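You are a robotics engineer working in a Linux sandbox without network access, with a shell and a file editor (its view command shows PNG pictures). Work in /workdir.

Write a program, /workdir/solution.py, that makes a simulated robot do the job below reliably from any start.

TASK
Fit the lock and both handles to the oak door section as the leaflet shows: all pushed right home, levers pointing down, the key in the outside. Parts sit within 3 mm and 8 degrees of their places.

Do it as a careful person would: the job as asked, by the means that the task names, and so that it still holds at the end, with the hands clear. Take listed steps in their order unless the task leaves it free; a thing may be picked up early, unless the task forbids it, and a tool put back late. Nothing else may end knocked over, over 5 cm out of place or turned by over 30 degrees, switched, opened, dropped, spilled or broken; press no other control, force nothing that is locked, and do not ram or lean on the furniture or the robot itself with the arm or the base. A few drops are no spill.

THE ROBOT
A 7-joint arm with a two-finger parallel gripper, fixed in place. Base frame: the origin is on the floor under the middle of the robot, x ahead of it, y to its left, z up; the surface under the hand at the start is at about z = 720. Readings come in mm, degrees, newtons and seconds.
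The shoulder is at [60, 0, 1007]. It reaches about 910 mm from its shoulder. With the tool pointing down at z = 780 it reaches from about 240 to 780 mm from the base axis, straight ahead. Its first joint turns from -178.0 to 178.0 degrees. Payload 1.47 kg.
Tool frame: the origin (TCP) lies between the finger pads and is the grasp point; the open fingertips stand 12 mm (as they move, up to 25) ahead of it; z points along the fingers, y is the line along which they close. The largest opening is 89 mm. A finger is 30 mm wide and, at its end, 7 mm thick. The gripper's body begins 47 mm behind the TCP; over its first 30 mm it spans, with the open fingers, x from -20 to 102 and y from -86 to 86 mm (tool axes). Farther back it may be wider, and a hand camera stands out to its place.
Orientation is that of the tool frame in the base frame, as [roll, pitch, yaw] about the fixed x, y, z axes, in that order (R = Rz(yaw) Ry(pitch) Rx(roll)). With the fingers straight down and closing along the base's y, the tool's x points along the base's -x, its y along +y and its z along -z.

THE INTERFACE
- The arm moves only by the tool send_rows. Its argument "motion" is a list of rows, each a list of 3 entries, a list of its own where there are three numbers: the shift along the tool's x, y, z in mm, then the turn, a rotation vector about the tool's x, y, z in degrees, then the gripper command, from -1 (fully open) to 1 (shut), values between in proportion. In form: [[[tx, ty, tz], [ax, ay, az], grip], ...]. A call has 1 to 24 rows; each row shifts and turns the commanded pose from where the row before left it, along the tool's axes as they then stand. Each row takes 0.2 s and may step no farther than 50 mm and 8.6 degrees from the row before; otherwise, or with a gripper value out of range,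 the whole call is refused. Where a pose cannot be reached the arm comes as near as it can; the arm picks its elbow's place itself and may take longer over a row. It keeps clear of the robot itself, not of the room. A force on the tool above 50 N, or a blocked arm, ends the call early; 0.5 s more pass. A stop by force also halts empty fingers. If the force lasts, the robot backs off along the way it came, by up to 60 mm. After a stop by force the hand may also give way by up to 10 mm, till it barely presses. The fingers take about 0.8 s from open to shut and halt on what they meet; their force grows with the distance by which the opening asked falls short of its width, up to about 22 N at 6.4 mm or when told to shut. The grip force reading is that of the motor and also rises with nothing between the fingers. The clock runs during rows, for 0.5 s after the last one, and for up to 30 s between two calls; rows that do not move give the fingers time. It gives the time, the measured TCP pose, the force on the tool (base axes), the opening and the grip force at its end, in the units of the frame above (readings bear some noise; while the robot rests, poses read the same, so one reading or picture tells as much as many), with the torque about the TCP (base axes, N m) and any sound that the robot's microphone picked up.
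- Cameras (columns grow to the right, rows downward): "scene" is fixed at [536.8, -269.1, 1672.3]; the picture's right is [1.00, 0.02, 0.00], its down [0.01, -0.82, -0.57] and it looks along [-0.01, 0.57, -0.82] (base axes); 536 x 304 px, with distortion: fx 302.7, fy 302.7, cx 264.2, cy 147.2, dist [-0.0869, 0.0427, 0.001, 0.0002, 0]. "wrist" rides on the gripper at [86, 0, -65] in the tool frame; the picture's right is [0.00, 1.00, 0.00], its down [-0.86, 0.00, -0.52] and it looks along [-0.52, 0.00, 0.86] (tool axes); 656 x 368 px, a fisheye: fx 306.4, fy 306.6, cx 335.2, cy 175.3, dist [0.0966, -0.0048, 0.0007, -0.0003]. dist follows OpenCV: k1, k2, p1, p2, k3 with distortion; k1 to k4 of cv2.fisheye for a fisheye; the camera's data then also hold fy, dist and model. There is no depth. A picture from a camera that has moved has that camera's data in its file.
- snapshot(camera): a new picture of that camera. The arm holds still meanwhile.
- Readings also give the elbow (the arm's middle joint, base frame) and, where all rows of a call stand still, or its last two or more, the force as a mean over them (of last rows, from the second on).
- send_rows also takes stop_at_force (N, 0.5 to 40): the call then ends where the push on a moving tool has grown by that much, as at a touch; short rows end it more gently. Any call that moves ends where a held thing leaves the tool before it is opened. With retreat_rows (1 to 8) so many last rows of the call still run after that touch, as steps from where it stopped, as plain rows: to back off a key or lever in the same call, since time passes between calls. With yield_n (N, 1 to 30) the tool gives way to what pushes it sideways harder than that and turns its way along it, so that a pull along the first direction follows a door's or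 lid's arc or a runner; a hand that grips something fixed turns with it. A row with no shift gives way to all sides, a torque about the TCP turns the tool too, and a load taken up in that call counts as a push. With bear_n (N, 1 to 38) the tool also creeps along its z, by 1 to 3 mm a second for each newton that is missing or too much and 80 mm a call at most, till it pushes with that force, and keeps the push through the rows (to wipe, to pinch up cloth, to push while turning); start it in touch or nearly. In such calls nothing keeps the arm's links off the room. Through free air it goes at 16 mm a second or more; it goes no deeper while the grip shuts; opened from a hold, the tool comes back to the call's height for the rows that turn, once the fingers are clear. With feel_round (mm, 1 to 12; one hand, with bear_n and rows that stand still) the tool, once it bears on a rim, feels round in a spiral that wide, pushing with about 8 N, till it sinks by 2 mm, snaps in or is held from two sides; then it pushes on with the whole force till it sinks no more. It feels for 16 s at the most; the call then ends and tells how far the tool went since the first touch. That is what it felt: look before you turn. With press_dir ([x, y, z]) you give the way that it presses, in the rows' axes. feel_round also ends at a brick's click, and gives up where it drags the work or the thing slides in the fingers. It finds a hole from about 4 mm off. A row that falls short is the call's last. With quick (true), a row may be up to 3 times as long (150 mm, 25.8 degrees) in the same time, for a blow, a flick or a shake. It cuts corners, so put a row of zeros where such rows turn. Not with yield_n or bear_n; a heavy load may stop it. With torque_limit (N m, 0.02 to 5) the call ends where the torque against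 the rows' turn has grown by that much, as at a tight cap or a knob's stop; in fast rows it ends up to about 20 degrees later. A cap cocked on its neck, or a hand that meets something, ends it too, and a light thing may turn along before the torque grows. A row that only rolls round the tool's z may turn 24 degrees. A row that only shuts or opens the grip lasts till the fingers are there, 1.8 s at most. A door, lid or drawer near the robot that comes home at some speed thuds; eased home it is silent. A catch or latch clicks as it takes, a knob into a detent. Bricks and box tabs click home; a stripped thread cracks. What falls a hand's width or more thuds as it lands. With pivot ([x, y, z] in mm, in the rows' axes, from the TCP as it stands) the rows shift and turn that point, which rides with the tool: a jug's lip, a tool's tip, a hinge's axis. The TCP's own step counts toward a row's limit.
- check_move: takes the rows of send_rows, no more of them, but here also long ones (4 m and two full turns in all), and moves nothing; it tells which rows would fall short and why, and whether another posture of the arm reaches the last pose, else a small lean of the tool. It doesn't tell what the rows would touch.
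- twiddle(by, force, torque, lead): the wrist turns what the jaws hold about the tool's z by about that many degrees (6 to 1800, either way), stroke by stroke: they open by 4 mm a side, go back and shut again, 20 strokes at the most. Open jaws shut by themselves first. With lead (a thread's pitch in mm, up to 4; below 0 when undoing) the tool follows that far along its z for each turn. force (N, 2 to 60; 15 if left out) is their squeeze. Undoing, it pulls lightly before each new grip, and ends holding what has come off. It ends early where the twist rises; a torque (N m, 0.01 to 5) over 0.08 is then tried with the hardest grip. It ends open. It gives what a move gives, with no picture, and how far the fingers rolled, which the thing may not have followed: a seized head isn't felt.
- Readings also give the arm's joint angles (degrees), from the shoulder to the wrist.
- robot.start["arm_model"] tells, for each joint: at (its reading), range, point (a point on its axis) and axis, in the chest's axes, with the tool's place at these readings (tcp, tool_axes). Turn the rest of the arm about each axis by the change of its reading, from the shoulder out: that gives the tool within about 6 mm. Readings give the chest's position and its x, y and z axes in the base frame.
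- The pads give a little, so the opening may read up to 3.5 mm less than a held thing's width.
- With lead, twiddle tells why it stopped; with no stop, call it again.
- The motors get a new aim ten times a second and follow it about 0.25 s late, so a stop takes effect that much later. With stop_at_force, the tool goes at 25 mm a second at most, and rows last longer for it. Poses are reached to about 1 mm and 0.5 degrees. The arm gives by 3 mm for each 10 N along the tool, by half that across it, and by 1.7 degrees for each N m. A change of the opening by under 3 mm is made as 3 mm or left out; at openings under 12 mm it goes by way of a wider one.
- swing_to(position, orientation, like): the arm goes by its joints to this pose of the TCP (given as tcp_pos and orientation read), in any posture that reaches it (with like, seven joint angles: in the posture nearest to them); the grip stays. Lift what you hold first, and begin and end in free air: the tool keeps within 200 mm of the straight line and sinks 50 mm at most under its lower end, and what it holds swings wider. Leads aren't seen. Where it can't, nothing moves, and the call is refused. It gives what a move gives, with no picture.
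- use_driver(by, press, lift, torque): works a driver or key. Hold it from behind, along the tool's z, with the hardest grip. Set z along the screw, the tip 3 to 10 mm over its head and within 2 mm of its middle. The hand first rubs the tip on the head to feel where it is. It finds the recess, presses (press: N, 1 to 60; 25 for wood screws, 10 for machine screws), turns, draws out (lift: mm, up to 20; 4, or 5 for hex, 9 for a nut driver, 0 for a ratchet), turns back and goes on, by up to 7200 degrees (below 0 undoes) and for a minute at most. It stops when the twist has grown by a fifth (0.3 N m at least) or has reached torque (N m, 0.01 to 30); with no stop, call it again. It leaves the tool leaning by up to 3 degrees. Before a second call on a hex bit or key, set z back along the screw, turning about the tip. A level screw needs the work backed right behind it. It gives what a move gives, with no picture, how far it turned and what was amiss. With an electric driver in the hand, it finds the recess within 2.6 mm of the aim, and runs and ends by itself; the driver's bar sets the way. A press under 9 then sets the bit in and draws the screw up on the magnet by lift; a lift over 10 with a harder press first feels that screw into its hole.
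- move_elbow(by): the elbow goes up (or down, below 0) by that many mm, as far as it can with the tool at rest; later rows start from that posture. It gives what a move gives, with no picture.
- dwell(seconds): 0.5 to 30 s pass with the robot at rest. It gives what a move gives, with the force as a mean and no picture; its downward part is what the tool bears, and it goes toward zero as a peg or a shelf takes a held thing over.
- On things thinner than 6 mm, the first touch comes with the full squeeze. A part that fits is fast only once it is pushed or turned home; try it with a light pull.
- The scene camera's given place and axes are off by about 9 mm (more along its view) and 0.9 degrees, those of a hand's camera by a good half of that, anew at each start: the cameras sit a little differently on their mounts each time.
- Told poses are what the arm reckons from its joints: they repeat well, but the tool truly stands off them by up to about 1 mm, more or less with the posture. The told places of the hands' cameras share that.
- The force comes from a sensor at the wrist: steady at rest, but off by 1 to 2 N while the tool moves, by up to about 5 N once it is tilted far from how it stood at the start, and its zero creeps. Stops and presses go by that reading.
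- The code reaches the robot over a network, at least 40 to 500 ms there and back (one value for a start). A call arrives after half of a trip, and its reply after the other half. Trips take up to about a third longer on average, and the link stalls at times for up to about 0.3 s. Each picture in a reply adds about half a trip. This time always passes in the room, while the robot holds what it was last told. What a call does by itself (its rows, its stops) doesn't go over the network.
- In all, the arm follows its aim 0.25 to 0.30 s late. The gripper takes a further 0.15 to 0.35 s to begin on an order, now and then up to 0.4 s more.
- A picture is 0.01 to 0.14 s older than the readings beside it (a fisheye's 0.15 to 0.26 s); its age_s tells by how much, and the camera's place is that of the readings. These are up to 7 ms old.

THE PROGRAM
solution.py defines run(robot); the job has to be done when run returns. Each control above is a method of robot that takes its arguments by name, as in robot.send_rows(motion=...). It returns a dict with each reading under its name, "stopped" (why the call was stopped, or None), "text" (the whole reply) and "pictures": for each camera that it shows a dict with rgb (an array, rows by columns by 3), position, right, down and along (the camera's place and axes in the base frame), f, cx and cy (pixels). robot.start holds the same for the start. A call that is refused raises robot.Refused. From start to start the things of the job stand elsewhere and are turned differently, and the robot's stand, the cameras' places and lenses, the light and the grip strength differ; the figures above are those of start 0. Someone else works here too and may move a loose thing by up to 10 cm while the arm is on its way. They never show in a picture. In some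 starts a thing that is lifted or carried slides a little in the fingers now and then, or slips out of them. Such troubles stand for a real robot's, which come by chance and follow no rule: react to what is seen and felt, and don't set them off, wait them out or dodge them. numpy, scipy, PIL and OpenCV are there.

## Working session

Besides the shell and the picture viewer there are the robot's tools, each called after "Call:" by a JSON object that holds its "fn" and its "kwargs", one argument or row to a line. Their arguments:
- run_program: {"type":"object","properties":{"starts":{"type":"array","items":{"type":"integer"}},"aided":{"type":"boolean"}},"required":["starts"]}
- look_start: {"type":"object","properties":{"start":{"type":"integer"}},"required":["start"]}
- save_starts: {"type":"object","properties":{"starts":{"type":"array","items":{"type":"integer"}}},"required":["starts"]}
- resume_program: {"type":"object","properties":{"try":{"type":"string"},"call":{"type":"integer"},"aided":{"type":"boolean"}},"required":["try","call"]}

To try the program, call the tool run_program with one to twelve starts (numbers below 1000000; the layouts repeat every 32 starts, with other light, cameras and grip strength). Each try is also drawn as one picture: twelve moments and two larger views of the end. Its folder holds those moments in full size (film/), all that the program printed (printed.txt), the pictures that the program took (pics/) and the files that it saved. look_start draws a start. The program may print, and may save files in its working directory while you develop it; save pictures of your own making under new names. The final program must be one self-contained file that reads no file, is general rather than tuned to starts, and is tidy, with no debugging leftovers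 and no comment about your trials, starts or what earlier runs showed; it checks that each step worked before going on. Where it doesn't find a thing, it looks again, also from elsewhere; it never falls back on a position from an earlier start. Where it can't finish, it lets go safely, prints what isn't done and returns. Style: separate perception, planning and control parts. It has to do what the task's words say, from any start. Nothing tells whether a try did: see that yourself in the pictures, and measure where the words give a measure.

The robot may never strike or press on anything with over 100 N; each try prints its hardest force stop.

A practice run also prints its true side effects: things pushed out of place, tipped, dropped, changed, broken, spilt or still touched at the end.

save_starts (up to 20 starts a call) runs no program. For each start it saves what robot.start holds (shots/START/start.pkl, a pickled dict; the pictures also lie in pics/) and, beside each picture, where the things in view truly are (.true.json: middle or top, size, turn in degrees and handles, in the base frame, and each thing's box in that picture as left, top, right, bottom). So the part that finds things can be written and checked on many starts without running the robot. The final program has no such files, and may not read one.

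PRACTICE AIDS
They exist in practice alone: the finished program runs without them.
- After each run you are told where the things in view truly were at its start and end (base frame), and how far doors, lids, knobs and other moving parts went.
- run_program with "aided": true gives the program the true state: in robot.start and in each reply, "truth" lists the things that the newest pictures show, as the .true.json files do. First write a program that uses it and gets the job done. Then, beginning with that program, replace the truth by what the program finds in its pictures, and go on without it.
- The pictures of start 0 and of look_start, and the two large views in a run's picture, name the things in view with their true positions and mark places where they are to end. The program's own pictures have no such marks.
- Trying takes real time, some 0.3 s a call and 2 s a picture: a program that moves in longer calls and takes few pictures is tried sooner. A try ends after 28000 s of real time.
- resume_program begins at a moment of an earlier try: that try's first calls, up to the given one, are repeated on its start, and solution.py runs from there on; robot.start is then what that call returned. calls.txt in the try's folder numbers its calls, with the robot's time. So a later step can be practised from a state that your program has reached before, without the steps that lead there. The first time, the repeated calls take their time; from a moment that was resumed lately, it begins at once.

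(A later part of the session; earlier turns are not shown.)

```bash
cd /workdir && wc -l src/*.py && cat src/geo.py src/shape.py src/models.py
```

```text
   156 src/cam.py
   110 src/fit.py
    79 src/geo.py
   116 src/grips.py
    62 src/kin.py
    59 src/kinds.py
   149 src/models.py
   100 src/old_cam.py
    34 src/old_fit.py
   122 src/old_shape.py
   253 src/plan.py
   157 src/scene.py
   184 src/shape.py
    46 src/x0.py
    28 src/x1.py
    29 src/x2.py
    27 src/x3.py
    28 src/x4.py
    17 src/x5.py
    17 src/x6.py
    18 src/x7.py
    22 src/x8.py
    22 src/x9.py
    74 src/xarm.py
    34 src/xs.py
  1943 total
import itertools
from functools import cached_property, lru_cache

import cv2
import numpy as np
from scipy.spatial.distance import cdist
from scipy.spatial.transform import Rotation

# =============================================================================
# Geometry: poses are 4x4 matrices, lengths are mm, angles are degrees
# =============================================================================

X, Y, Z = np.eye(3)


def unit(v):
    v = np.asarray(v, float)
    return v / np.maximum(np.linalg.norm(v, axis=-1, keepdims=True), 1e-12)


def pose(rotation=np.eye(3), position=(0, 0, 0)):
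    T = np.zeros((4, 4))
    T[:3, :3], T[:3, 3], T[3, 3] = rotation, position, 1
    return T


def shift(x, y=None, z=None):
    return pose(position=x if y is None else (x, y, z))


def turn(axis, angle):
    return pose(cv2.Rodrigues(np.radians(angle) * np.asarray(axis, float))[0])


def twist(step):
    """The pose given by a shift and a rotation vector."""
    return pose(cv2.Rodrigues(np.radians(np.asarray(step[3:6], float)))[0], step[:3])


def untwist(T):
    return np.r_[T[:3, 3], Rotation.from_matrix(T[:3, :3]).as_rotvec(degrees=True)]


def inv(T):
    return pose(T[:3, :3].T, -T[:3, :3].T @ T[:3, 3])


def apply(T, points):
    return np.asarray(points, float) @ T[:3, :3].T + T[:3, 3]


def frame(position, x, z):
    """The pose with this z axis whose x axis lies as near to x as it can."""
    z = unit(z)
    y = unit(np.cross(z, x))
    return pose(np.c_[np.cross(y, z), y, z], position)


def gap_between(A, B):
    """Distance and angle between two poses."""
    step = untwist(inv(A) @ B)
    return np.linalg.norm(step[:3]), np.linalg.norm(step[3:])


def blend(A, B, share):
    return A @ twist(untwist(inv(A) @ B) * share)


def heading(v):
    return np.degrees(np.arctan2(v[1], v[0]))


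def level(angle):
    """The level unit vector with this heading."""
    return np.array([np.cos(np.radians(angle)), np.sin(np.radians(angle)), 0.0])


def wrap(angle):
    return (angle + 180.0) % 360.0 - 180.0
# =============================================================================
# Shapes: convex solids, with the edges that a camera sees on them
# =============================================================================

ALONG_X = pose(np.c_[Y, Z, X])      # a sketch in (y, z), drawn out along x
ALONG_Y = pose(np.c_[X, Z, Y])      # a sketch in (x, z), drawn out along y
ALONG_Z = np.eye(4)                 # a sketch in (x, y), drawn out along z
GREY, YELLOW, RED = range(3)        # kinds of colour; oak and brass count as yellow
VIEW_DIRECTIONS = np.array([np.sqrt(1 - z * z) * level(137.5 * k) + z * Z
                            for k, z in enumerate(np.linspace(-0.995, 0.995, 200))])


def rectangle(a0, a1, b0, b1):
    return np.array([[a0, b0], [a1, b0], [a1, b1], [a0, b1]], float)


def arc(centre, radius, start=0.0, end=360.0, count=25):
    angles = np.radians(np.linspace(start, end, count))
    return np.array(centre) + radius * np.c_[np.cos(angles), np.sin(angles)]


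def lift(sketch, height, plane):
    return apply(plane, np.c_[sketch, np.full(len(sketch), float(height))])


def dotted(corners, spacing):
    """Evenly spaced points on a line through these corners, and its tangents there."""
    steps = np.diff(corners, axis=0)
    run = np.r_[0, np.cumsum(np.linalg.norm(steps, axis=1))]
    count = max(1, round(run[-1] / spacing))
    at = (np.arange(count) + 0.5) / count * run[-1]
    piece = np.searchsorted(run, at) - 1
    tangents = unit(steps[piece])
    return corners[piece] + tangents * (at - run[piece])[:, None], tangents


class Solid:
    """A convex outline drawn out from low to high."""

    def __init__(self, sketch, low, high, plane):
        sides = unit(np.roll(sketch, -1, 0) - sketch) @ np.array([[0.0, -1], [1, 0]])
        sides *= np.sign(np.sum(sides * (sketch - sketch.mean(0)), 1))[:, None]
        bottom, top = lift(sketch, low, plane), lift(sketch, high, plane)
        self.normals = np.r_[np.c_[sides, np.zeros(len(sides))], [-Z, Z]] @ plane[:3, :3].T
        self.offsets = -np.sum(self.normals * np.r_[bottom, bottom[:1], top[:1]], 1)
        self.corners = np.r_[bottom, top]
        self.centre = self.corners.mean(0)
        self.radius = np.linalg.norm(self.corners - self.centre, axis=1).max()
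        self.edges = [np.array(ends) for k in range(len(sketch))
                      for ends in ((bottom[k - 1], bottom[k]), (top[k - 1], top[k]), (bottom[k], top[k]))]

    @cached_property
    def outline(self):
        spacing = np.clip(self.radius / 8, 4, 10)
        return np.concatenate([self.corners] + [dotted(ends, spacing)[0] for ends in self.edges])

    def distance(self, points):
        """How far the points are from it at least; below zero inside."""
        return (self.normals @ points.T + self.offsets[:, None]).max(0)

    def hides(self, eye, rays, slack=0.25):
        """Which of the rays from the eye pass through it before they end."""
        rate = self.normals @ rays.T
        with np.errstate(divide="ignore", invalid="ignore"):
            at = -(self.normals @ eye + self.offsets + slack)[:, None] / rate
        return np.where(rate < 0, at, 0).max(0) < np.where(rate >= 0, at, 1).min(0)


class Shape:
    """Solids, and sample points on the edges that show in pictures."""

    def __init__(self, spacing=5.0):
        self.spacing, self.solids, self.rods, self.templates = spacing, [], [], {}
        self.points, self.tangents, self.probes = np.zeros((3, 0, 3))
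        self.colours = np.zeros(0, int)

    def tint(self, colour, start, end, count=8):
        """A row of points that show this colour from any side."""
        self.probes, self.colours = np.r_[self.probes, np.linspace(start, end, count)], np.r_[self.colours, [colour] * count]
        return self

    def line(self, corners, spacing=None):
        points, tangents = dotted(np.array(corners, float), spacing or self.spacing)
        self.points, self.tangents = np.r_[self.points, points], np.r_[self.tangents, tangents]
        return self

    def mark(self, sketch, height, plane=ALONG_Z, spacing=None):
        """A closed outline on a face."""
        return self.line(lift(np.r_[sketch, sketch[:1]], height, plane), spacing)

    def prism(self, sketch, low, high, plane=ALONG_Z, edges=True):
        self.solids.append(Solid(np.array(sketch, float), *sorted((low, high)), plane))
        for ends in self.solids[-1].edges if edges else ():
            self.line(ends)
        return self

    def box(self, x0, x1, y0, y1, z0, z1, edges=True):
        return self.prism(rectangle(x0, x1, y0, y1), z0, z1, edges=edges)

    def rod(self, centre, radius, low, high, plane, rims=(True, True)):
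        """A round rod; where its sides show depends on the view."""
        self.prism(arc(centre, radius, count=17)[:-1], low, high, plane, edges=False)
        for height in itertools.compress((low, high), rims):
            self.mark(arc(centre, radius, count=49), height, plane)
        self.rods.append((plane @ shift(*centre, 0), radius, low, high))
        return self

    @cached_property
    def outline(self):
        return np.concatenate([solid.outline for solid in self.solids])

    @cached_property
    def centre(self):
        return (self.outline.min(0) + self.outline.max(0)) / 2

    @cached_property
    def radius(self):
        return np.linalg.norm(self.outline - self.centre, axis=1).max()

    @cached_property
    def spheres(self):
        return np.array([[*solid.centre, solid.radius] for solid in self.solids])

    def edges(self, eye):
        """Edge points and their tangents for an eye at this place."""
        points, tangents = [self.points], [self.tangents]
        for plane, radius, low, high in self.rods:
            local = apply(inv(plane), eye)
            spread = np.degrees(np.arccos(min(1.0, radius / max(np.hypot(*local[:2]), 1e-6))))
            for side in (-spread, spread):
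                ends = apply(plane, radius * level(heading(local) + side) + np.outer((low, high), Z))
                on_side, along = dotted(ends, self.spacing)
                points.append(on_side)
                tangents.append(along)
        return np.concatenate(points), np.concatenate(tangents)

    def template(self, view, count=64):
        """A fixed number of the edge points that show from one of the VIEW_DIRECTIONS, with their tangents."""
        if view not in self.templates:
            eye = self.centre + 400 * VIEW_DIRECTIONS[view]
            points, tangents = self.edges(eye)
            shown = np.flatnonzero(~self.hides(eye, points) & (np.abs(tangents @ VIEW_DIRECTIONS[view]) < 0.9))
            self.templates[view] = np.stack([points, tangents])[:, shown[np.linspace(0, len(shown) - 1, count).astype(int)]]
        return self.templates[view]

    def hides(self, eye, points):
        """Which of the points lie behind a solid, seen from the eye."""
        hidden, rays = np.zeros(len(points), bool), points - eye
        towards = self.spheres[:, :3] - eye
        near = (unit(rays) @ towards.T) ** 2 > (towards ** 2).sum(1) - self.spheres[:, 3] ** 2
        for k in np.flatnonzero(near.any(0)):
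            hidden[near[:, k]] |= self.solids[k].hides(eye, rays[near[:, k]])
        return hidden

    def distance(self, points, limit):
        """How near the points come to the solids, if nearer than limit."""
        points = points[np.linalg.norm(points - self.centre, axis=1) < self.radius + limit]
        near = cdist(points, self.spheres[:, :3]) < self.spheres[:, 3] + max(limit, 0)
        return min([limit] + [self.solids[k].distance(points[near[:, k]]).min() for k in np.flatnonzero(near.any(0))])


class Thing:
    """A shape at a pose."""

    def __init__(self, shape, T):
        self.shape, self.T = shape, T

    @property
    def centre(self):
        return apply(self.T, self.shape.centre)

    def hides(self, eye, points):
        local = inv(self.T)
        return self.shape.hides(apply(local, eye), apply(local, points))

    def distance(self, points, limit):
        return self.shape.distance(apply(inv(self.T), points), limit)

    def clearance(self, other, limit):
        """The gap to another thing, if less than limit; below zero where they overlap."""
        if np.linalg.norm(self.centre - other.centre) > self.shape.radius + other.shape.radius + limit:
            return limit
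        limit = self.distance(apply(other.T, other.shape.outline), limit)
        return other.distance(apply(self.T, self.shape.outline), limit)
# =============================================================================
# Models of the hand and of the things on the bench
# =============================================================================

FULL_OPENING = 88.8
BOARD_THICKNESS = 8.6
DOOR_HEIGHT = 190.0                 # from the bench to the door's upper edge


def fingertip(opening):
    """How far the fingertips stand ahead of the TCP; they swing on an arc."""
    return np.sqrt(55.0 ** 2 - (opening / 2 - 9) ** 2) - 30


def add_fingers(shape, opening):
    tip, pad = fingertip(opening), opening / 2
    for side in (-1, 1):
        shape.box(-15, 15, side * pad, side * (pad + 7.5), tip - 42, tip, edges=False)
        shape.box(-10.5, 10.5, side * (pad + 3), side * (pad + 13), tip - 42, tip - 11, edges=False)
        link = np.array([[pad + 3, tip - 44], [pad + 21, tip - 38], [pad + 50, tip - 68], [pad + 50, tip - 88], [10, -85]])
        shape.prism(link * (side, 1), -15, 15, ALONG_X, edges=False)
    return shape


@lru_cache(maxsize=None)
def fingers_shape(opening):
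    return add_fingers(Shape(), opening)


@lru_cache(maxsize=None)
def hand_shape(opening):
    """The whole hand; all but the fingers is some mm oversize."""
    shape = add_fingers(Shape(), opening)
    shape.box(-25, 25, -57, 57, -85, -44, edges=False).box(-42, 42, -54, 54, -160, -80, edges=False)
    shape.box(-63, -30, -30, 30, -130, -80, edges=False)
    shape.prism(arc((0, 0), 48, count=9)[:-1], -300, -160, edges=False)
    return shape.prism([[30, -142], [121, -113], [121, -57], [67, -57], [30, -112]], -20, 20, ALONG_Y, edges=False)


def keyhole(centre, radius, end, half):
    """The profile of a lock cylinder, its stem towards -x."""
    neck = np.degrees(np.arcsin(half / radius))
    return np.r_[arc(centre, radius, neck - 180, 180 - neck, 33), [[end, centre[1] + half], [end, centre[1] - half]]]


def door_shape():
    """Origin on the upper edge; x towards the spindle's end, y from the outside to the inside."""
    shape = Shape(5).tint(YELLOW, (-110, 0, -20), (110, 0, -20), 16)
    shape.box(-119.7, 119.7, -22.1, 22.1, -115.2, 0).box(-120, 120, -22, 22, -180, -115, edges=False)
    shape.box(-135, 135, -64.8, 64.8, -DOOR_HEIGHT, -179.5).mark(rectangle(-95.5, 95.5, -11.2, 11.2), 0)
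    for side in (-1, 1):
        for outline in (arc((36, -50), 8.7), arc((17, -50), 3.25), arc((55, -50), 3.25), keyhole((-30, -50), 9.2, -55.3, 5.75)):
            shape.mark(outline, side * 22.1, ALONG_Y, 2.5)
        shape.mark(rectangle(-65.3, 5.3, -106.5, -88), side * 22.1, ALONG_Y)
        gusset = np.array([[22.1, -89.9], [31.9, -89.9], [60.5, -179.5], [22.1, -179.5]]) * (side, 1)
        shape.prism(gusset, 89.7, 112.2, ALONG_X).prism(gusset, -112.2, -89.7, ALONG_X)
    return shape


def board_shape(row):
    """A parts board with a lever block and two disc slots in a row at this y; origin on its top."""
    shape = Shape(5).tint(YELLOW, (-140, 0, 0), (140, 0, 0)).tint(YELLOW, (-60, -80, 0), (-60, 80, 0))
    shape.box(-154.8, 154.8, -89.9, 89.9, -BOARD_THICKNESS, 0).box(-124.8, -85.1, row - 19.8, row + 19.8, 0, 56.5)
    shape.mark(arc((-105, row), 10.3, 22.5, 382.5, 9), 56.5, spacing=2.5)
    for x in (20, 110):
        shape.box(x - 30.1, x + 30.1, row - 13.2, row + 13.2, 0, 12.2).mark(rectangle(x - 21.9, x + 21.9, row - 5.2, row + 5.2), 12.2)
    return shape


def lock_board_shape():
    return board_shape(-45).box(-49.7, 109.9, 33.8, 66.8, 0, 28).mark(rectangle(-40.8, 101, 42.2, 58.4), 28)


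def cylinder_board_shape():
    shape = board_shape(45).box(-44, -26, -56, -28, 0, 14.5, edges=False)
    for x0, x1, y in ((19, 61, -60), (19, 61, -20), (98, 128, -60), (98, 128, 0)):
        shape.box(x0, x1, y - 4, y + 4, 0, 17.5, edges=False)
    return shape


def leaflet_shape(depth, height):
    """A leaflet on its stand; origin on the bench, the printed side towards -y."""
    foot, top = -depth / 2, depth / 2 - 37
    shape = Shape(8).tint(GREY, (-200, 0, 1), (200, 0, 1))
    shape.prism([[foot, 0], [top, height], [top + 3, height - 2], [foot + 4, 0]], -210, 210, ALONG_X, edges=False)
    shape.box(-210, 210, foot, -foot, 0, 1.5, edges=False)
    shape.line([[-210, foot, 2], [-210, top, height], [210, top, height], [210, foot, 2], [-210, foot, 2]])
    shape.line([[-210, foot + 6, 2], [-210, -foot, 2], [210, -foot, 2], [210, foot + 6, 2]])
    rib = [[-foot - 10, 2], [foot + 0.72 * (top - foot) + 4, 0.72 * height], [foot + 5, 2]]
    for x in (-126, 126):
        shape.prism(rib, x - 1, x + 1, ALONG_X, edges=False).line(lift(np.array(rib[:2]), x, ALONG_X))
    return shape


def lock_shape():
    """Origin on the middle of the faceplate, the latch towards +x."""
    shape = Shape(4).tint(GREY, (-76, 0, -1), (-46, 0, -1), 5).tint(GREY, (4, 0, -1), (22, 0, -1), 5).tint(GREY, (66, 0, -1), (76, 0, -1), 2)
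    shape.tint(YELLOW, (38, 1, 5), (50, 1, 5), 6).box(-94.7, 94.7, -11, 11, -2.5, 0).box(-69.8, 69.8, -6.5, 6.5, -74, -2.5)
    shape.prism([[-6.3, 0], [6.3, 0], [6.3, 12.7], [2.5, 12.7]], 32, 56.2, ALONG_X).mark(rectangle(-38, -4.3, -4.9, 4.9), 0)
    return shape.mark(arc((-83.2, 0), 2.2), 0, spacing=2).mark(arc((83.2, 0), 2.2), 0, spacing=2)


def cylinder_shape():
    """Origin in the middle of the round part, the stem towards -x."""
    shape = Shape(2).tint(YELLOW, (-12, -25, 0), (-12, 25, 0), 16)
    shape.rod((0, 0), 8.27, -32.8, 32.8, ALONG_Y).box(-24.6, -6.7, -32.8, 32.8, -4.87, 4.87)
    for side in (-1, 1):
        shape.line(lift(arc((0, 0), 8.27, -140, 140), side * 4.7, ALONG_Y))
        shape.mark(rectangle(-6.25, 2.3, -1.1, 1.1), side * 32.8, ALONG_Y, 1)
    return shape


def spindle_shape():
    return Shape(3).tint(GREY, (0, -48, 0), (0, 48, 0), 12).box(-3.9, 3.9, -54.9, 54.9, -3.9, 3.9)


def plate_shape():
    shape = Shape(2.5).tint(GREY, (-12, 0, 15), (12, 0, 15), 6).tint(GREY, (-12, 0, -15), (12, 0, -15), 6)
    shape.rod((0, 0), 24.7, -4.8, 4.8, ALONG_Y)
    for y in (-4.8, 4.8):
        shape.mark(keyhole((7.6, 0), 9.45, -17, 6), y, ALONG_Y)
    return shape


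def rose_shape():
    """Origin on the face that meets the door, the pegs towards +y."""
    shape = Shape(2.5).tint(GREY, (-12, -5, 15), (12, -5, 15), 6).tint(GREY, (-12, -5, -15), (12, -5, -15), 6)
    shape.rod((0, 0), 24.7, -9.8, 0, ALONG_Y)
    for x in (-19.2, 19.2):
        shape.rod((x, 0), 2.75, 0, 12.4, ALONG_Y)
    return shape.mark(arc((0, 0), 7.1), 0, ALONG_Y).mark(arc((0, 0), 7.1), -9.8, ALONG_Y)


def lever_shape():
    """Origin at the socket's mouth, which faces +y; the grip points along -z."""
    shape = Shape(3).tint(GREY, (0, -6, 0), (0, -50, 0), 5).tint(GREY, (0, -46.6, -12), (0, -46.6, -108), 10)
    shape.rod((0, 0), 9.3, -58.3, 0, ALONG_Y).rod((0, -46.6), 9.1, -114.5, -9.3, ALONG_Z, (True, False))
    return shape.mark(rectangle(-4.4, 4.4, -4.4, 4.4), 0, ALONG_Y, 2)


def key_shape():
    """Origin at the shoulder, the blade towards +y."""
    corners = (((7, -5.5), 0), ((-7, -5.5), 90), ((-7, -21.4), 180), ((7, -21.4), 270))
    bow = np.concatenate([arc(centre, 5.45, angle, angle + 90, 4) for centre, angle in corners])
    shape = Shape(2).tint(RED, (-7, -6, 0), (-7, -21, 0)).tint(RED, (7, -6, 0), (7, -21, 0)).prism(bow, -3.9, 3.9, edges=False)
    for z in (-3.9, 3.9):
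        shape.mark(bow, z).mark(arc((0, -19.7), 2.1), z)
    shape.box(-4.3, 4.4, 0, 25.4, -1, 1, edges=False).line([[4.5, 0, 0], [4.5, 4, 0]])
    return shape.line([[-4.3, 0, 0], [-4.3, 22.4, 0], [0, 25.4, 0]])
```

```bash
cd /workdir && cat src/cam.py src/fit.py
```

```text
# =============================================================================
# Perception: pictures, and fitting shapes to the edges in them
# =============================================================================

EDGE_WAYS = 8                       # edges are sorted into so many directions
BORDER = 100                        # blank pixels round the maps of edges


class Mount:
    """Where the hand camera sits in the tool frame; fits correct it."""

    def __init__(self, T):
        self.T = T


class Picture:
    """A picture of the hand camera, with the tool's pose and opening at that moment."""

    def __init__(self, data, tool, opening, mount):
        self.rgb, self.tool, self.mount = data["rgb"], tool, mount
        self.fingers = Thing(fingers_shape(round(opening)), tool)
        self.focal, self.centre = np.array([data["f"], data["fy"]]), np.array([data["cx"], data["cy"]])
        self.distortion = [float(k) for k in data["dist"]]
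        self.size = np.array(self.rgb.shape[1::-1])
        opponent = np.array([[0.33, 0.34, 0.33], [0.8, -0.8, 0], [0.45, 0.45, -0.9]], np.float32)
        tones = self.rgb.astype(np.float32) @ opponent.T
        self.tones = cv2.GaussianBlur(tones * np.float32(140 / np.percentile(tones[..., 0], 75)), (0, 0), 0.6)
        self.explain([])

    @property
    def camera(self):
        return self.tool @ self.mount.T

    @property
    def eye(self):
        return self.camera[:3, 3]

    def pixels(self, local):
        """Pixels of points that are given in the camera's frame."""
        off_axis = np.hypot(local[..., 0], local[..., 1]) + 1e-9
        angle = np.arctan2(off_axis, local[..., 2])
        (k1, k2, k3, k4), square = self.distortion, angle * angle
        radius = angle * (1 + square * (k1 + square * (k2 + square * (k3 + square * k4))))
        return local[..., :2] * (radius / off_axis)[..., None] * self.focal + self.centre

    def project(self, points):
        return self.pixels(apply(inv(self.camera), points))

    def sample(self, pixels):
        pixels = np.ascontiguousarray(pixels, np.float32)
        return cv2.remap(self.tones, pixels, None, cv2.INTER_LINEAR, borderMode=cv2.BORDER_REPLICATE)

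    def visible(self, points, things):
        """Which points are in the picture, with neither the fingers nor one of the things before them."""
        pixels = self.project(points)
        seen = np.all((pixels >= 3) & (pixels <= self.size - 4), -1)
        things, eye = [self.fingers, *things], self.eye
        towards = np.array([thing.centre for thing in things]) - eye
        near = (unit(points[seen] - eye) @ towards.T) ** 2 > (towards ** 2).sum(1) - [thing.shape.radius ** 2 for thing in things]
        for thing in itertools.compress(things, near.any(0)):
            seen[seen] = ~thing.hides(eye, points[seen])
        return seen

    def explain(self, things):
        """From now on, searches pass over the edges that these things account for."""
        self.free, self.maps = np.ones(self.rgb.shape[:2], np.uint8), {}
        for thing in [self.fingers, *things]:
            for solid in thing.shape.solids:
                outline = apply(inv(self.camera) @ thing.T, solid.outline)
                backdrop = thing.shape.radius > 150 and np.ptp(solid.corners[:, 2]) < 30     # parts may stand before it
                if not backdrop and outline[:, 2].min() > 5:
                    cv2.fillConvexPoly(self.free, cv2.convexHull(self.pixels(outline).astype(np.int32)), 0)
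            points = apply(thing.T, thing.shape.points)
            for u, v in self.project(points[self.visible(points, [thing])]).astype(int):
                cv2.circle(self.free, (u, v), 2, 0, -1)
        self.free = cv2.erode(self.free, np.ones((5, 5)))

    def evidence(self, scale):
        """Maps, shrunk by scale: of unexplained edges in each direction, and of how ill each colour suits."""
        if scale not in self.maps:
            tones, free = (cv2.resize(image, None, fx=1 / scale, fy=1 / scale, interpolation=cv2.INTER_AREA)
                           for image in (self.tones, self.free.astype(np.float32)))
            gx, gy = (cv2.Scharr(tones, -1, *way, scale=1 / 16) for way in ((1, 0), (0, 1)))
            doubled = ((gy - 1j * gx) ** 2).sum(2) / (np.abs(tones[..., 0]) / 120 + 0.15)
            strength = free ** 2 * np.abs(doubled) / (np.abs(doubled) + 14.0 ** 2)
            layers = [strength * np.cos(np.angle(doubled) - 2 * np.pi * k / EDGE_WAYS).clip(0) ** 2 for k in range(EDGE_WAYS)]
            layers = np.array([cv2.GaussianBlur(cv2.dilate(layer, np.ones((3, 3))), (0, 0), 0.8) for layer in layers])
            layers = np.r_[layers - 0.8 * layers.mean(0), -2 * free * np.moveaxis(colour_misfit(tones), -1, 0)]
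            self.maps[scale] = np.pad((60 * layers).astype(np.int8), ((0, 0), (BORDER, BORDER), (BORDER, BORDER)))
        return self.maps[scale]


def colour_misfit(tones):
    """From 0 to 1, how ill these tones suit GREY, YELLOW and RED."""
    red, yellow = (tones[..., k] / (tones[..., 0] + 15) for k in (1, 2))
    return np.stack([(yellow - 0.25) / 0.2, (0.3 - yellow) / 0.15, (0.45 - red) / 0.2], -1).clip(0, 1)


class Edges:
    """A thing's visible edge points in one picture, each with the steps in tone across it."""

    def __init__(self, picture, thing, things, reach):
        self.picture, self.thing = picture, thing
        points, tangents = thing.shape.edges(apply(inv(thing.T), picture.eye))
        seen = picture.visible(apply(thing.T, points), things)
        pixels = picture.project(apply(thing.T, points))
        along = picture.project(apply(thing.T, points + tangents)) - pixels
        seen &= np.linalg.norm(along, axis=1) > 0.15
        self.rounded = np.flatnonzero(seen) >= len(thing.shape.points)
        self.points, self.origin, along = points[seen], pixels[seen], unit(along[seen])
        self.normals = along @ np.array([[0.0, 1], [-1, 0]])
        self.offsets, self.strengths = np.zeros((2, len(self.points), 4))
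        if len(self.points):
            self.find_steps(along, reach)

    def smeared(self, lines, along, shifts):
        """The mean tones on these lines of pixels as they are shifted along the edge."""
        pixels = lines + np.reshape(shifts, (-1, 1, 1, 1)) * along[:, None]
        return self.picture.sample(pixels.reshape(-1, *lines.shape[1:])).reshape(*pixels.shape[:3], 3).mean(0)

    def find_steps(self, along, reach):
        across = np.arange(-reach - 1.5, reach + 1.6, 0.5)
        lines = self.origin[:, None] + across[:, None] * self.normals[:, None]
        profile = self.smeared(lines, along, (-1.3, 0, 1.3))
        light = np.abs(profile[..., :1]) / 120 + 0.15
        change = profile[:, 2:] - profile[:, :-2]
        if self.rounded.any():              # polished rods have highlights within, so their sides are told by hue
            wide = self.smeared(lines[self.rounded], along[self.rounded], np.arange(-4.5, 5, 1.5))
            hue = wide / (wide[..., :1] + 15)
            change[self.rounded, :, 1:] = 600 * light[self.rounded, 1:-1] * (hue[:, 2:, 1:] - hue[:, :-2, 1:])
            change[self.rounded, :, 0] *= 0.2
        step = np.linalg.norm(change / np.sqrt(light[:, 1:-1]), axis=2)
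        before, at, after = step[:, :-2], step[:, 1:-1], step[:, 2:]
        peaks = np.where((at > before) & (at >= after) & (at > 3.0), at, 0)
        place = across[2:-2] + 0.25 * (before - after) / np.minimum(before - 2 * at + after, -1e-6)
        best = np.argsort(-peaks, 1)[:, :4]
        self.offsets = np.take_along_axis(place, best, 1).clip(-reach - 1, reach + 1)
        self.strengths = np.take_along_axis(peaks, best, 1)

    def misses(self, spread):
        """Each point's way in pixels to its likeliest step, and the trust in that step."""
        moved = np.sum((self.picture.project(apply(self.thing.T, self.points)) - self.origin) * self.normals, 1)
        ways = self.offsets - moved[:, None]
        trust = self.strengths ** 2 / (self.strengths ** 2 + 8.0 ** 2) * np.exp(-0.5 * (ways / spread) ** 2)
        best = np.argmax(trust * self.strengths ** 0.5, 1)[:, None]
        return np.take_along_axis(ways, best, 1)[:, 0], np.take_along_axis(trust, best, 1)[:, 0]

    def slopes(self, about):
        """How the points move across their edges with a twist of the thing in the frame about, and of the camera."""
        points = apply(inv(about) @ self.thing.T, self.points)
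        to_camera = inv(self.picture.camera) @ about
        local = apply(to_camera, points)
        rate = np.sum((self.picture.pixels(local[:, None] + 0.01 * np.eye(3)) - self.picture.pixels(local)[:, None])
                      * self.normals[:, None], 2) / 0.01
        own = rate @ to_camera[:3, :3]
        return np.c_[own, np.radians(np.cross(points, own)), -rate, -np.radians(np.cross(local, rate))]
def fit(things, pictures, others, give, reaches, about=None, mount_give=(1e-4,) * 6):
    """Move the things, as one body, until their edges lie on those in the pictures.

    give tells how far they may be from where they are now: six spreads along and about the axes of the
    frame about, or else the base's axes. With mount_give, the camera's place on the hand is corrected too.
    """
    about, mount = shift(things[0].centre) if about is None else about, pictures[0].mount
    stiffness, drift = 1 / np.r_[give, mount_give] ** 2.0, np.zeros(12)
    for reach in reaches:
        found = [Edges(picture, thing, [*things, *others], reach) for picture in pictures for thing in things]
        for spread in np.geomspace(0.7 * reach, max(0.25 * reach, 0.6), 4):
            H, g = np.diag(stiffness), -stiffness * drift
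            for edges in (edges for edges in found if len(edges.points)):
                ways, trust = edges.misses(spread)
                J = edges.slopes(about)
                weighted = J.T * trust / max(0.7, 0.5 * spread) ** 2
                H, g = H + weighted @ J, g + weighted @ ways
            step = np.linalg.solve(H, g)
            for thing in things:
                thing.T = about @ twist(step[:6]) @ inv(about) @ thing.T
            about, mount.T, drift = about @ twist(step[:6]), mount.T @ twist(step[6:]), drift + step


def support(thing, pictures, others=()):
    """From 0 to 1, how well the pictures bear the thing out, by its edges and its colour."""
    others = [other for other in others if other is not thing]
    trust, misfit = [], [np.zeros(1)]
    probes = apply(thing.T, thing.shape.probes)
    for picture in pictures:
        trust.append(Edges(picture, thing, [thing, *others], 2).misses(1.0)[1])
        tones = picture.sample(picture.project(probes)[None])[0]
        misfit.append(colour_misfit(tones)[range(len(probes)), thing.shape.colours][picture.visible(probes, others)])
    trust = np.concatenate(trust)
    return trust.sum() / (len(trust) + 20) * (1 - 0.6 * np.concatenate(misfit).mean())


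def best_pictures(points, pictures, others, count):
    """For each point, the pictures that show it best: near, and not at their rim."""
    costs = []
    for picture in pictures:
        off_centre = np.abs(picture.project(points) / picture.size - 0.5).max(1)
        cost = np.linalg.norm(points - picture.eye, axis=1) * (1 + 8 * (off_centre - 0.4).clip(0))
        costs.append(np.where(picture.visible(points + 12 * Z, others), cost, np.inf))
    return [[pictures[k] for k in np.argsort(cost)[:count] if cost[k] < 800] for cost in np.transpose(costs)]


def match(shape, poses, spot, moves, picture):
    """How well the shape matches the picture, for each move away from spot and each of the poses there."""
    centres = spot + poses[:, :3, :3] @ shape.centre + poses[:, :3, 3]
    middle = centres.mean(0)
    views = np.argmax(np.einsum("nji,nj->ni", poses[:, :3, :3], picture.eye - centres) @ VIEW_DIRECTIONS.T, 1)
    points, tangents = np.stack([shape.template(view) for view in views], 1) @ poses[:, :3, :3].transpose(0, 2, 1)
    probes = shape.probes @ poses[:, :3, :3].transpose(0, 2, 1)
    points = np.concatenate([points, probes], 1) + spot + poses[:, None, :3, 3]
    pixels = picture.project(points)
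    along = picture.project(points[:, :tangents.shape[1]] + tangents) - pixels[:, :tangents.shape[1]]
    layer = np.round(np.arctan2(along[..., 1], along[..., 0]) / np.pi * EDGE_WAYS).astype(int) % EDGE_WAYS
    layer = np.c_[layer, np.tile(EDGE_WAYS + shape.colours, (len(poses), 1))]
    scale = int(np.clip(round(search_step(shape) * picture.focal[0] / np.linalg.norm(middle - picture.eye) / 2.4), 1, 5))
    maps = picture.evidence(scale)
    cell = np.clip(np.round((pixels + 0.5) / scale - 0.5).astype(int) + BORDER, 0, np.array(maps.shape[:0:-1]) - 1)
    index = np.ravel_multi_index((layer, cell[..., 1], cell[..., 0]), maps.shape)
    steps = np.round((picture.project(middle + moves) - picture.project(middle)) / scale).astype(int) @ (1, maps.shape[2])
    return np.array([maps.take(index + step, mode="clip").sum(1) for step in steps]) / (60 * tangents.shape[1])


def search_step(shape):
    return np.clip(shape.radius / 12, 3.75, 15)


def search(shape, poses, spots, pictures, others, count=24):
    """The likeliest poses of the shape, each one of the given poses moved to within CELL / 2 of a spot."""
    steps = round(CELL / search_step(shape))
    moves = np.array([(a, b, 0) for a, b in itertools.product(((np.arange(steps) + 0.5) / steps - 0.5) * CELL, repeat=2)])
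    height = np.mean(poses[:, 2, :3] @ shape.centre + poses[:, 2, 3])
    found = []
    for spot, views in zip(spots, best_pictures(spots + height * Z, pictures, others, 4)):
        if views:
            scores = sum(match(shape, poses, spot, moves, picture) for picture in views) / (len(views) + 0.5)
            for k in np.argsort(-scores.max(0))[:8]:
                found.append((scores[:, k].max(), shift(spot + moves[scores[:, k].argmax()]) @ poses[k]))
    chosen = []
    for _, T in sorted(found, key=lambda entry: -entry[0])[:60 * count]:
        steps = (inv(T) @ np.array(chosen).reshape(-1, 4, 4))[:, :3]
        gaps = np.linalg.norm(steps @ np.r_[shape.centre, 1] - shape.centre, axis=1)
        crowded = np.sum(gaps < shape.radius) >= 5
        alike = np.any((gaps < 2 * search_step(shape)) & (np.trace(steps, axis1=1, axis2=2) > 2.88))
        if not crowded and not alike and all(other.distance(apply(T, shape.outline), 0) > -9 for other in others):
            chosen.append(T)
        if len(chosen) == count:
            break
    return chosen


CELL = 60.0


def resting(shape, attitudes, step, span=360):
    """Poses of the shape at rest on z = 0 with its centre over the origin, turned round in steps."""
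    poses = []
    for attitude in attitudes:
        centre = apply(attitude, shape.centre)
        grounded = shift(-centre[0], -centre[1], -apply(attitude, shape.outline)[:, 2].min()) @ attitude
        poses += [turn(Z, angle) @ grounded for angle in np.arange(0, span, step)]
    return np.array(poses)


def spots_round(centre, radius):
    steps = np.arange(-(radius // CELL), radius // CELL + 1) * CELL
    return np.array([centre + (a, b, 0) for a, b in itertools.product(steps, steps) if np.hypot(a, b) <= radius])
```

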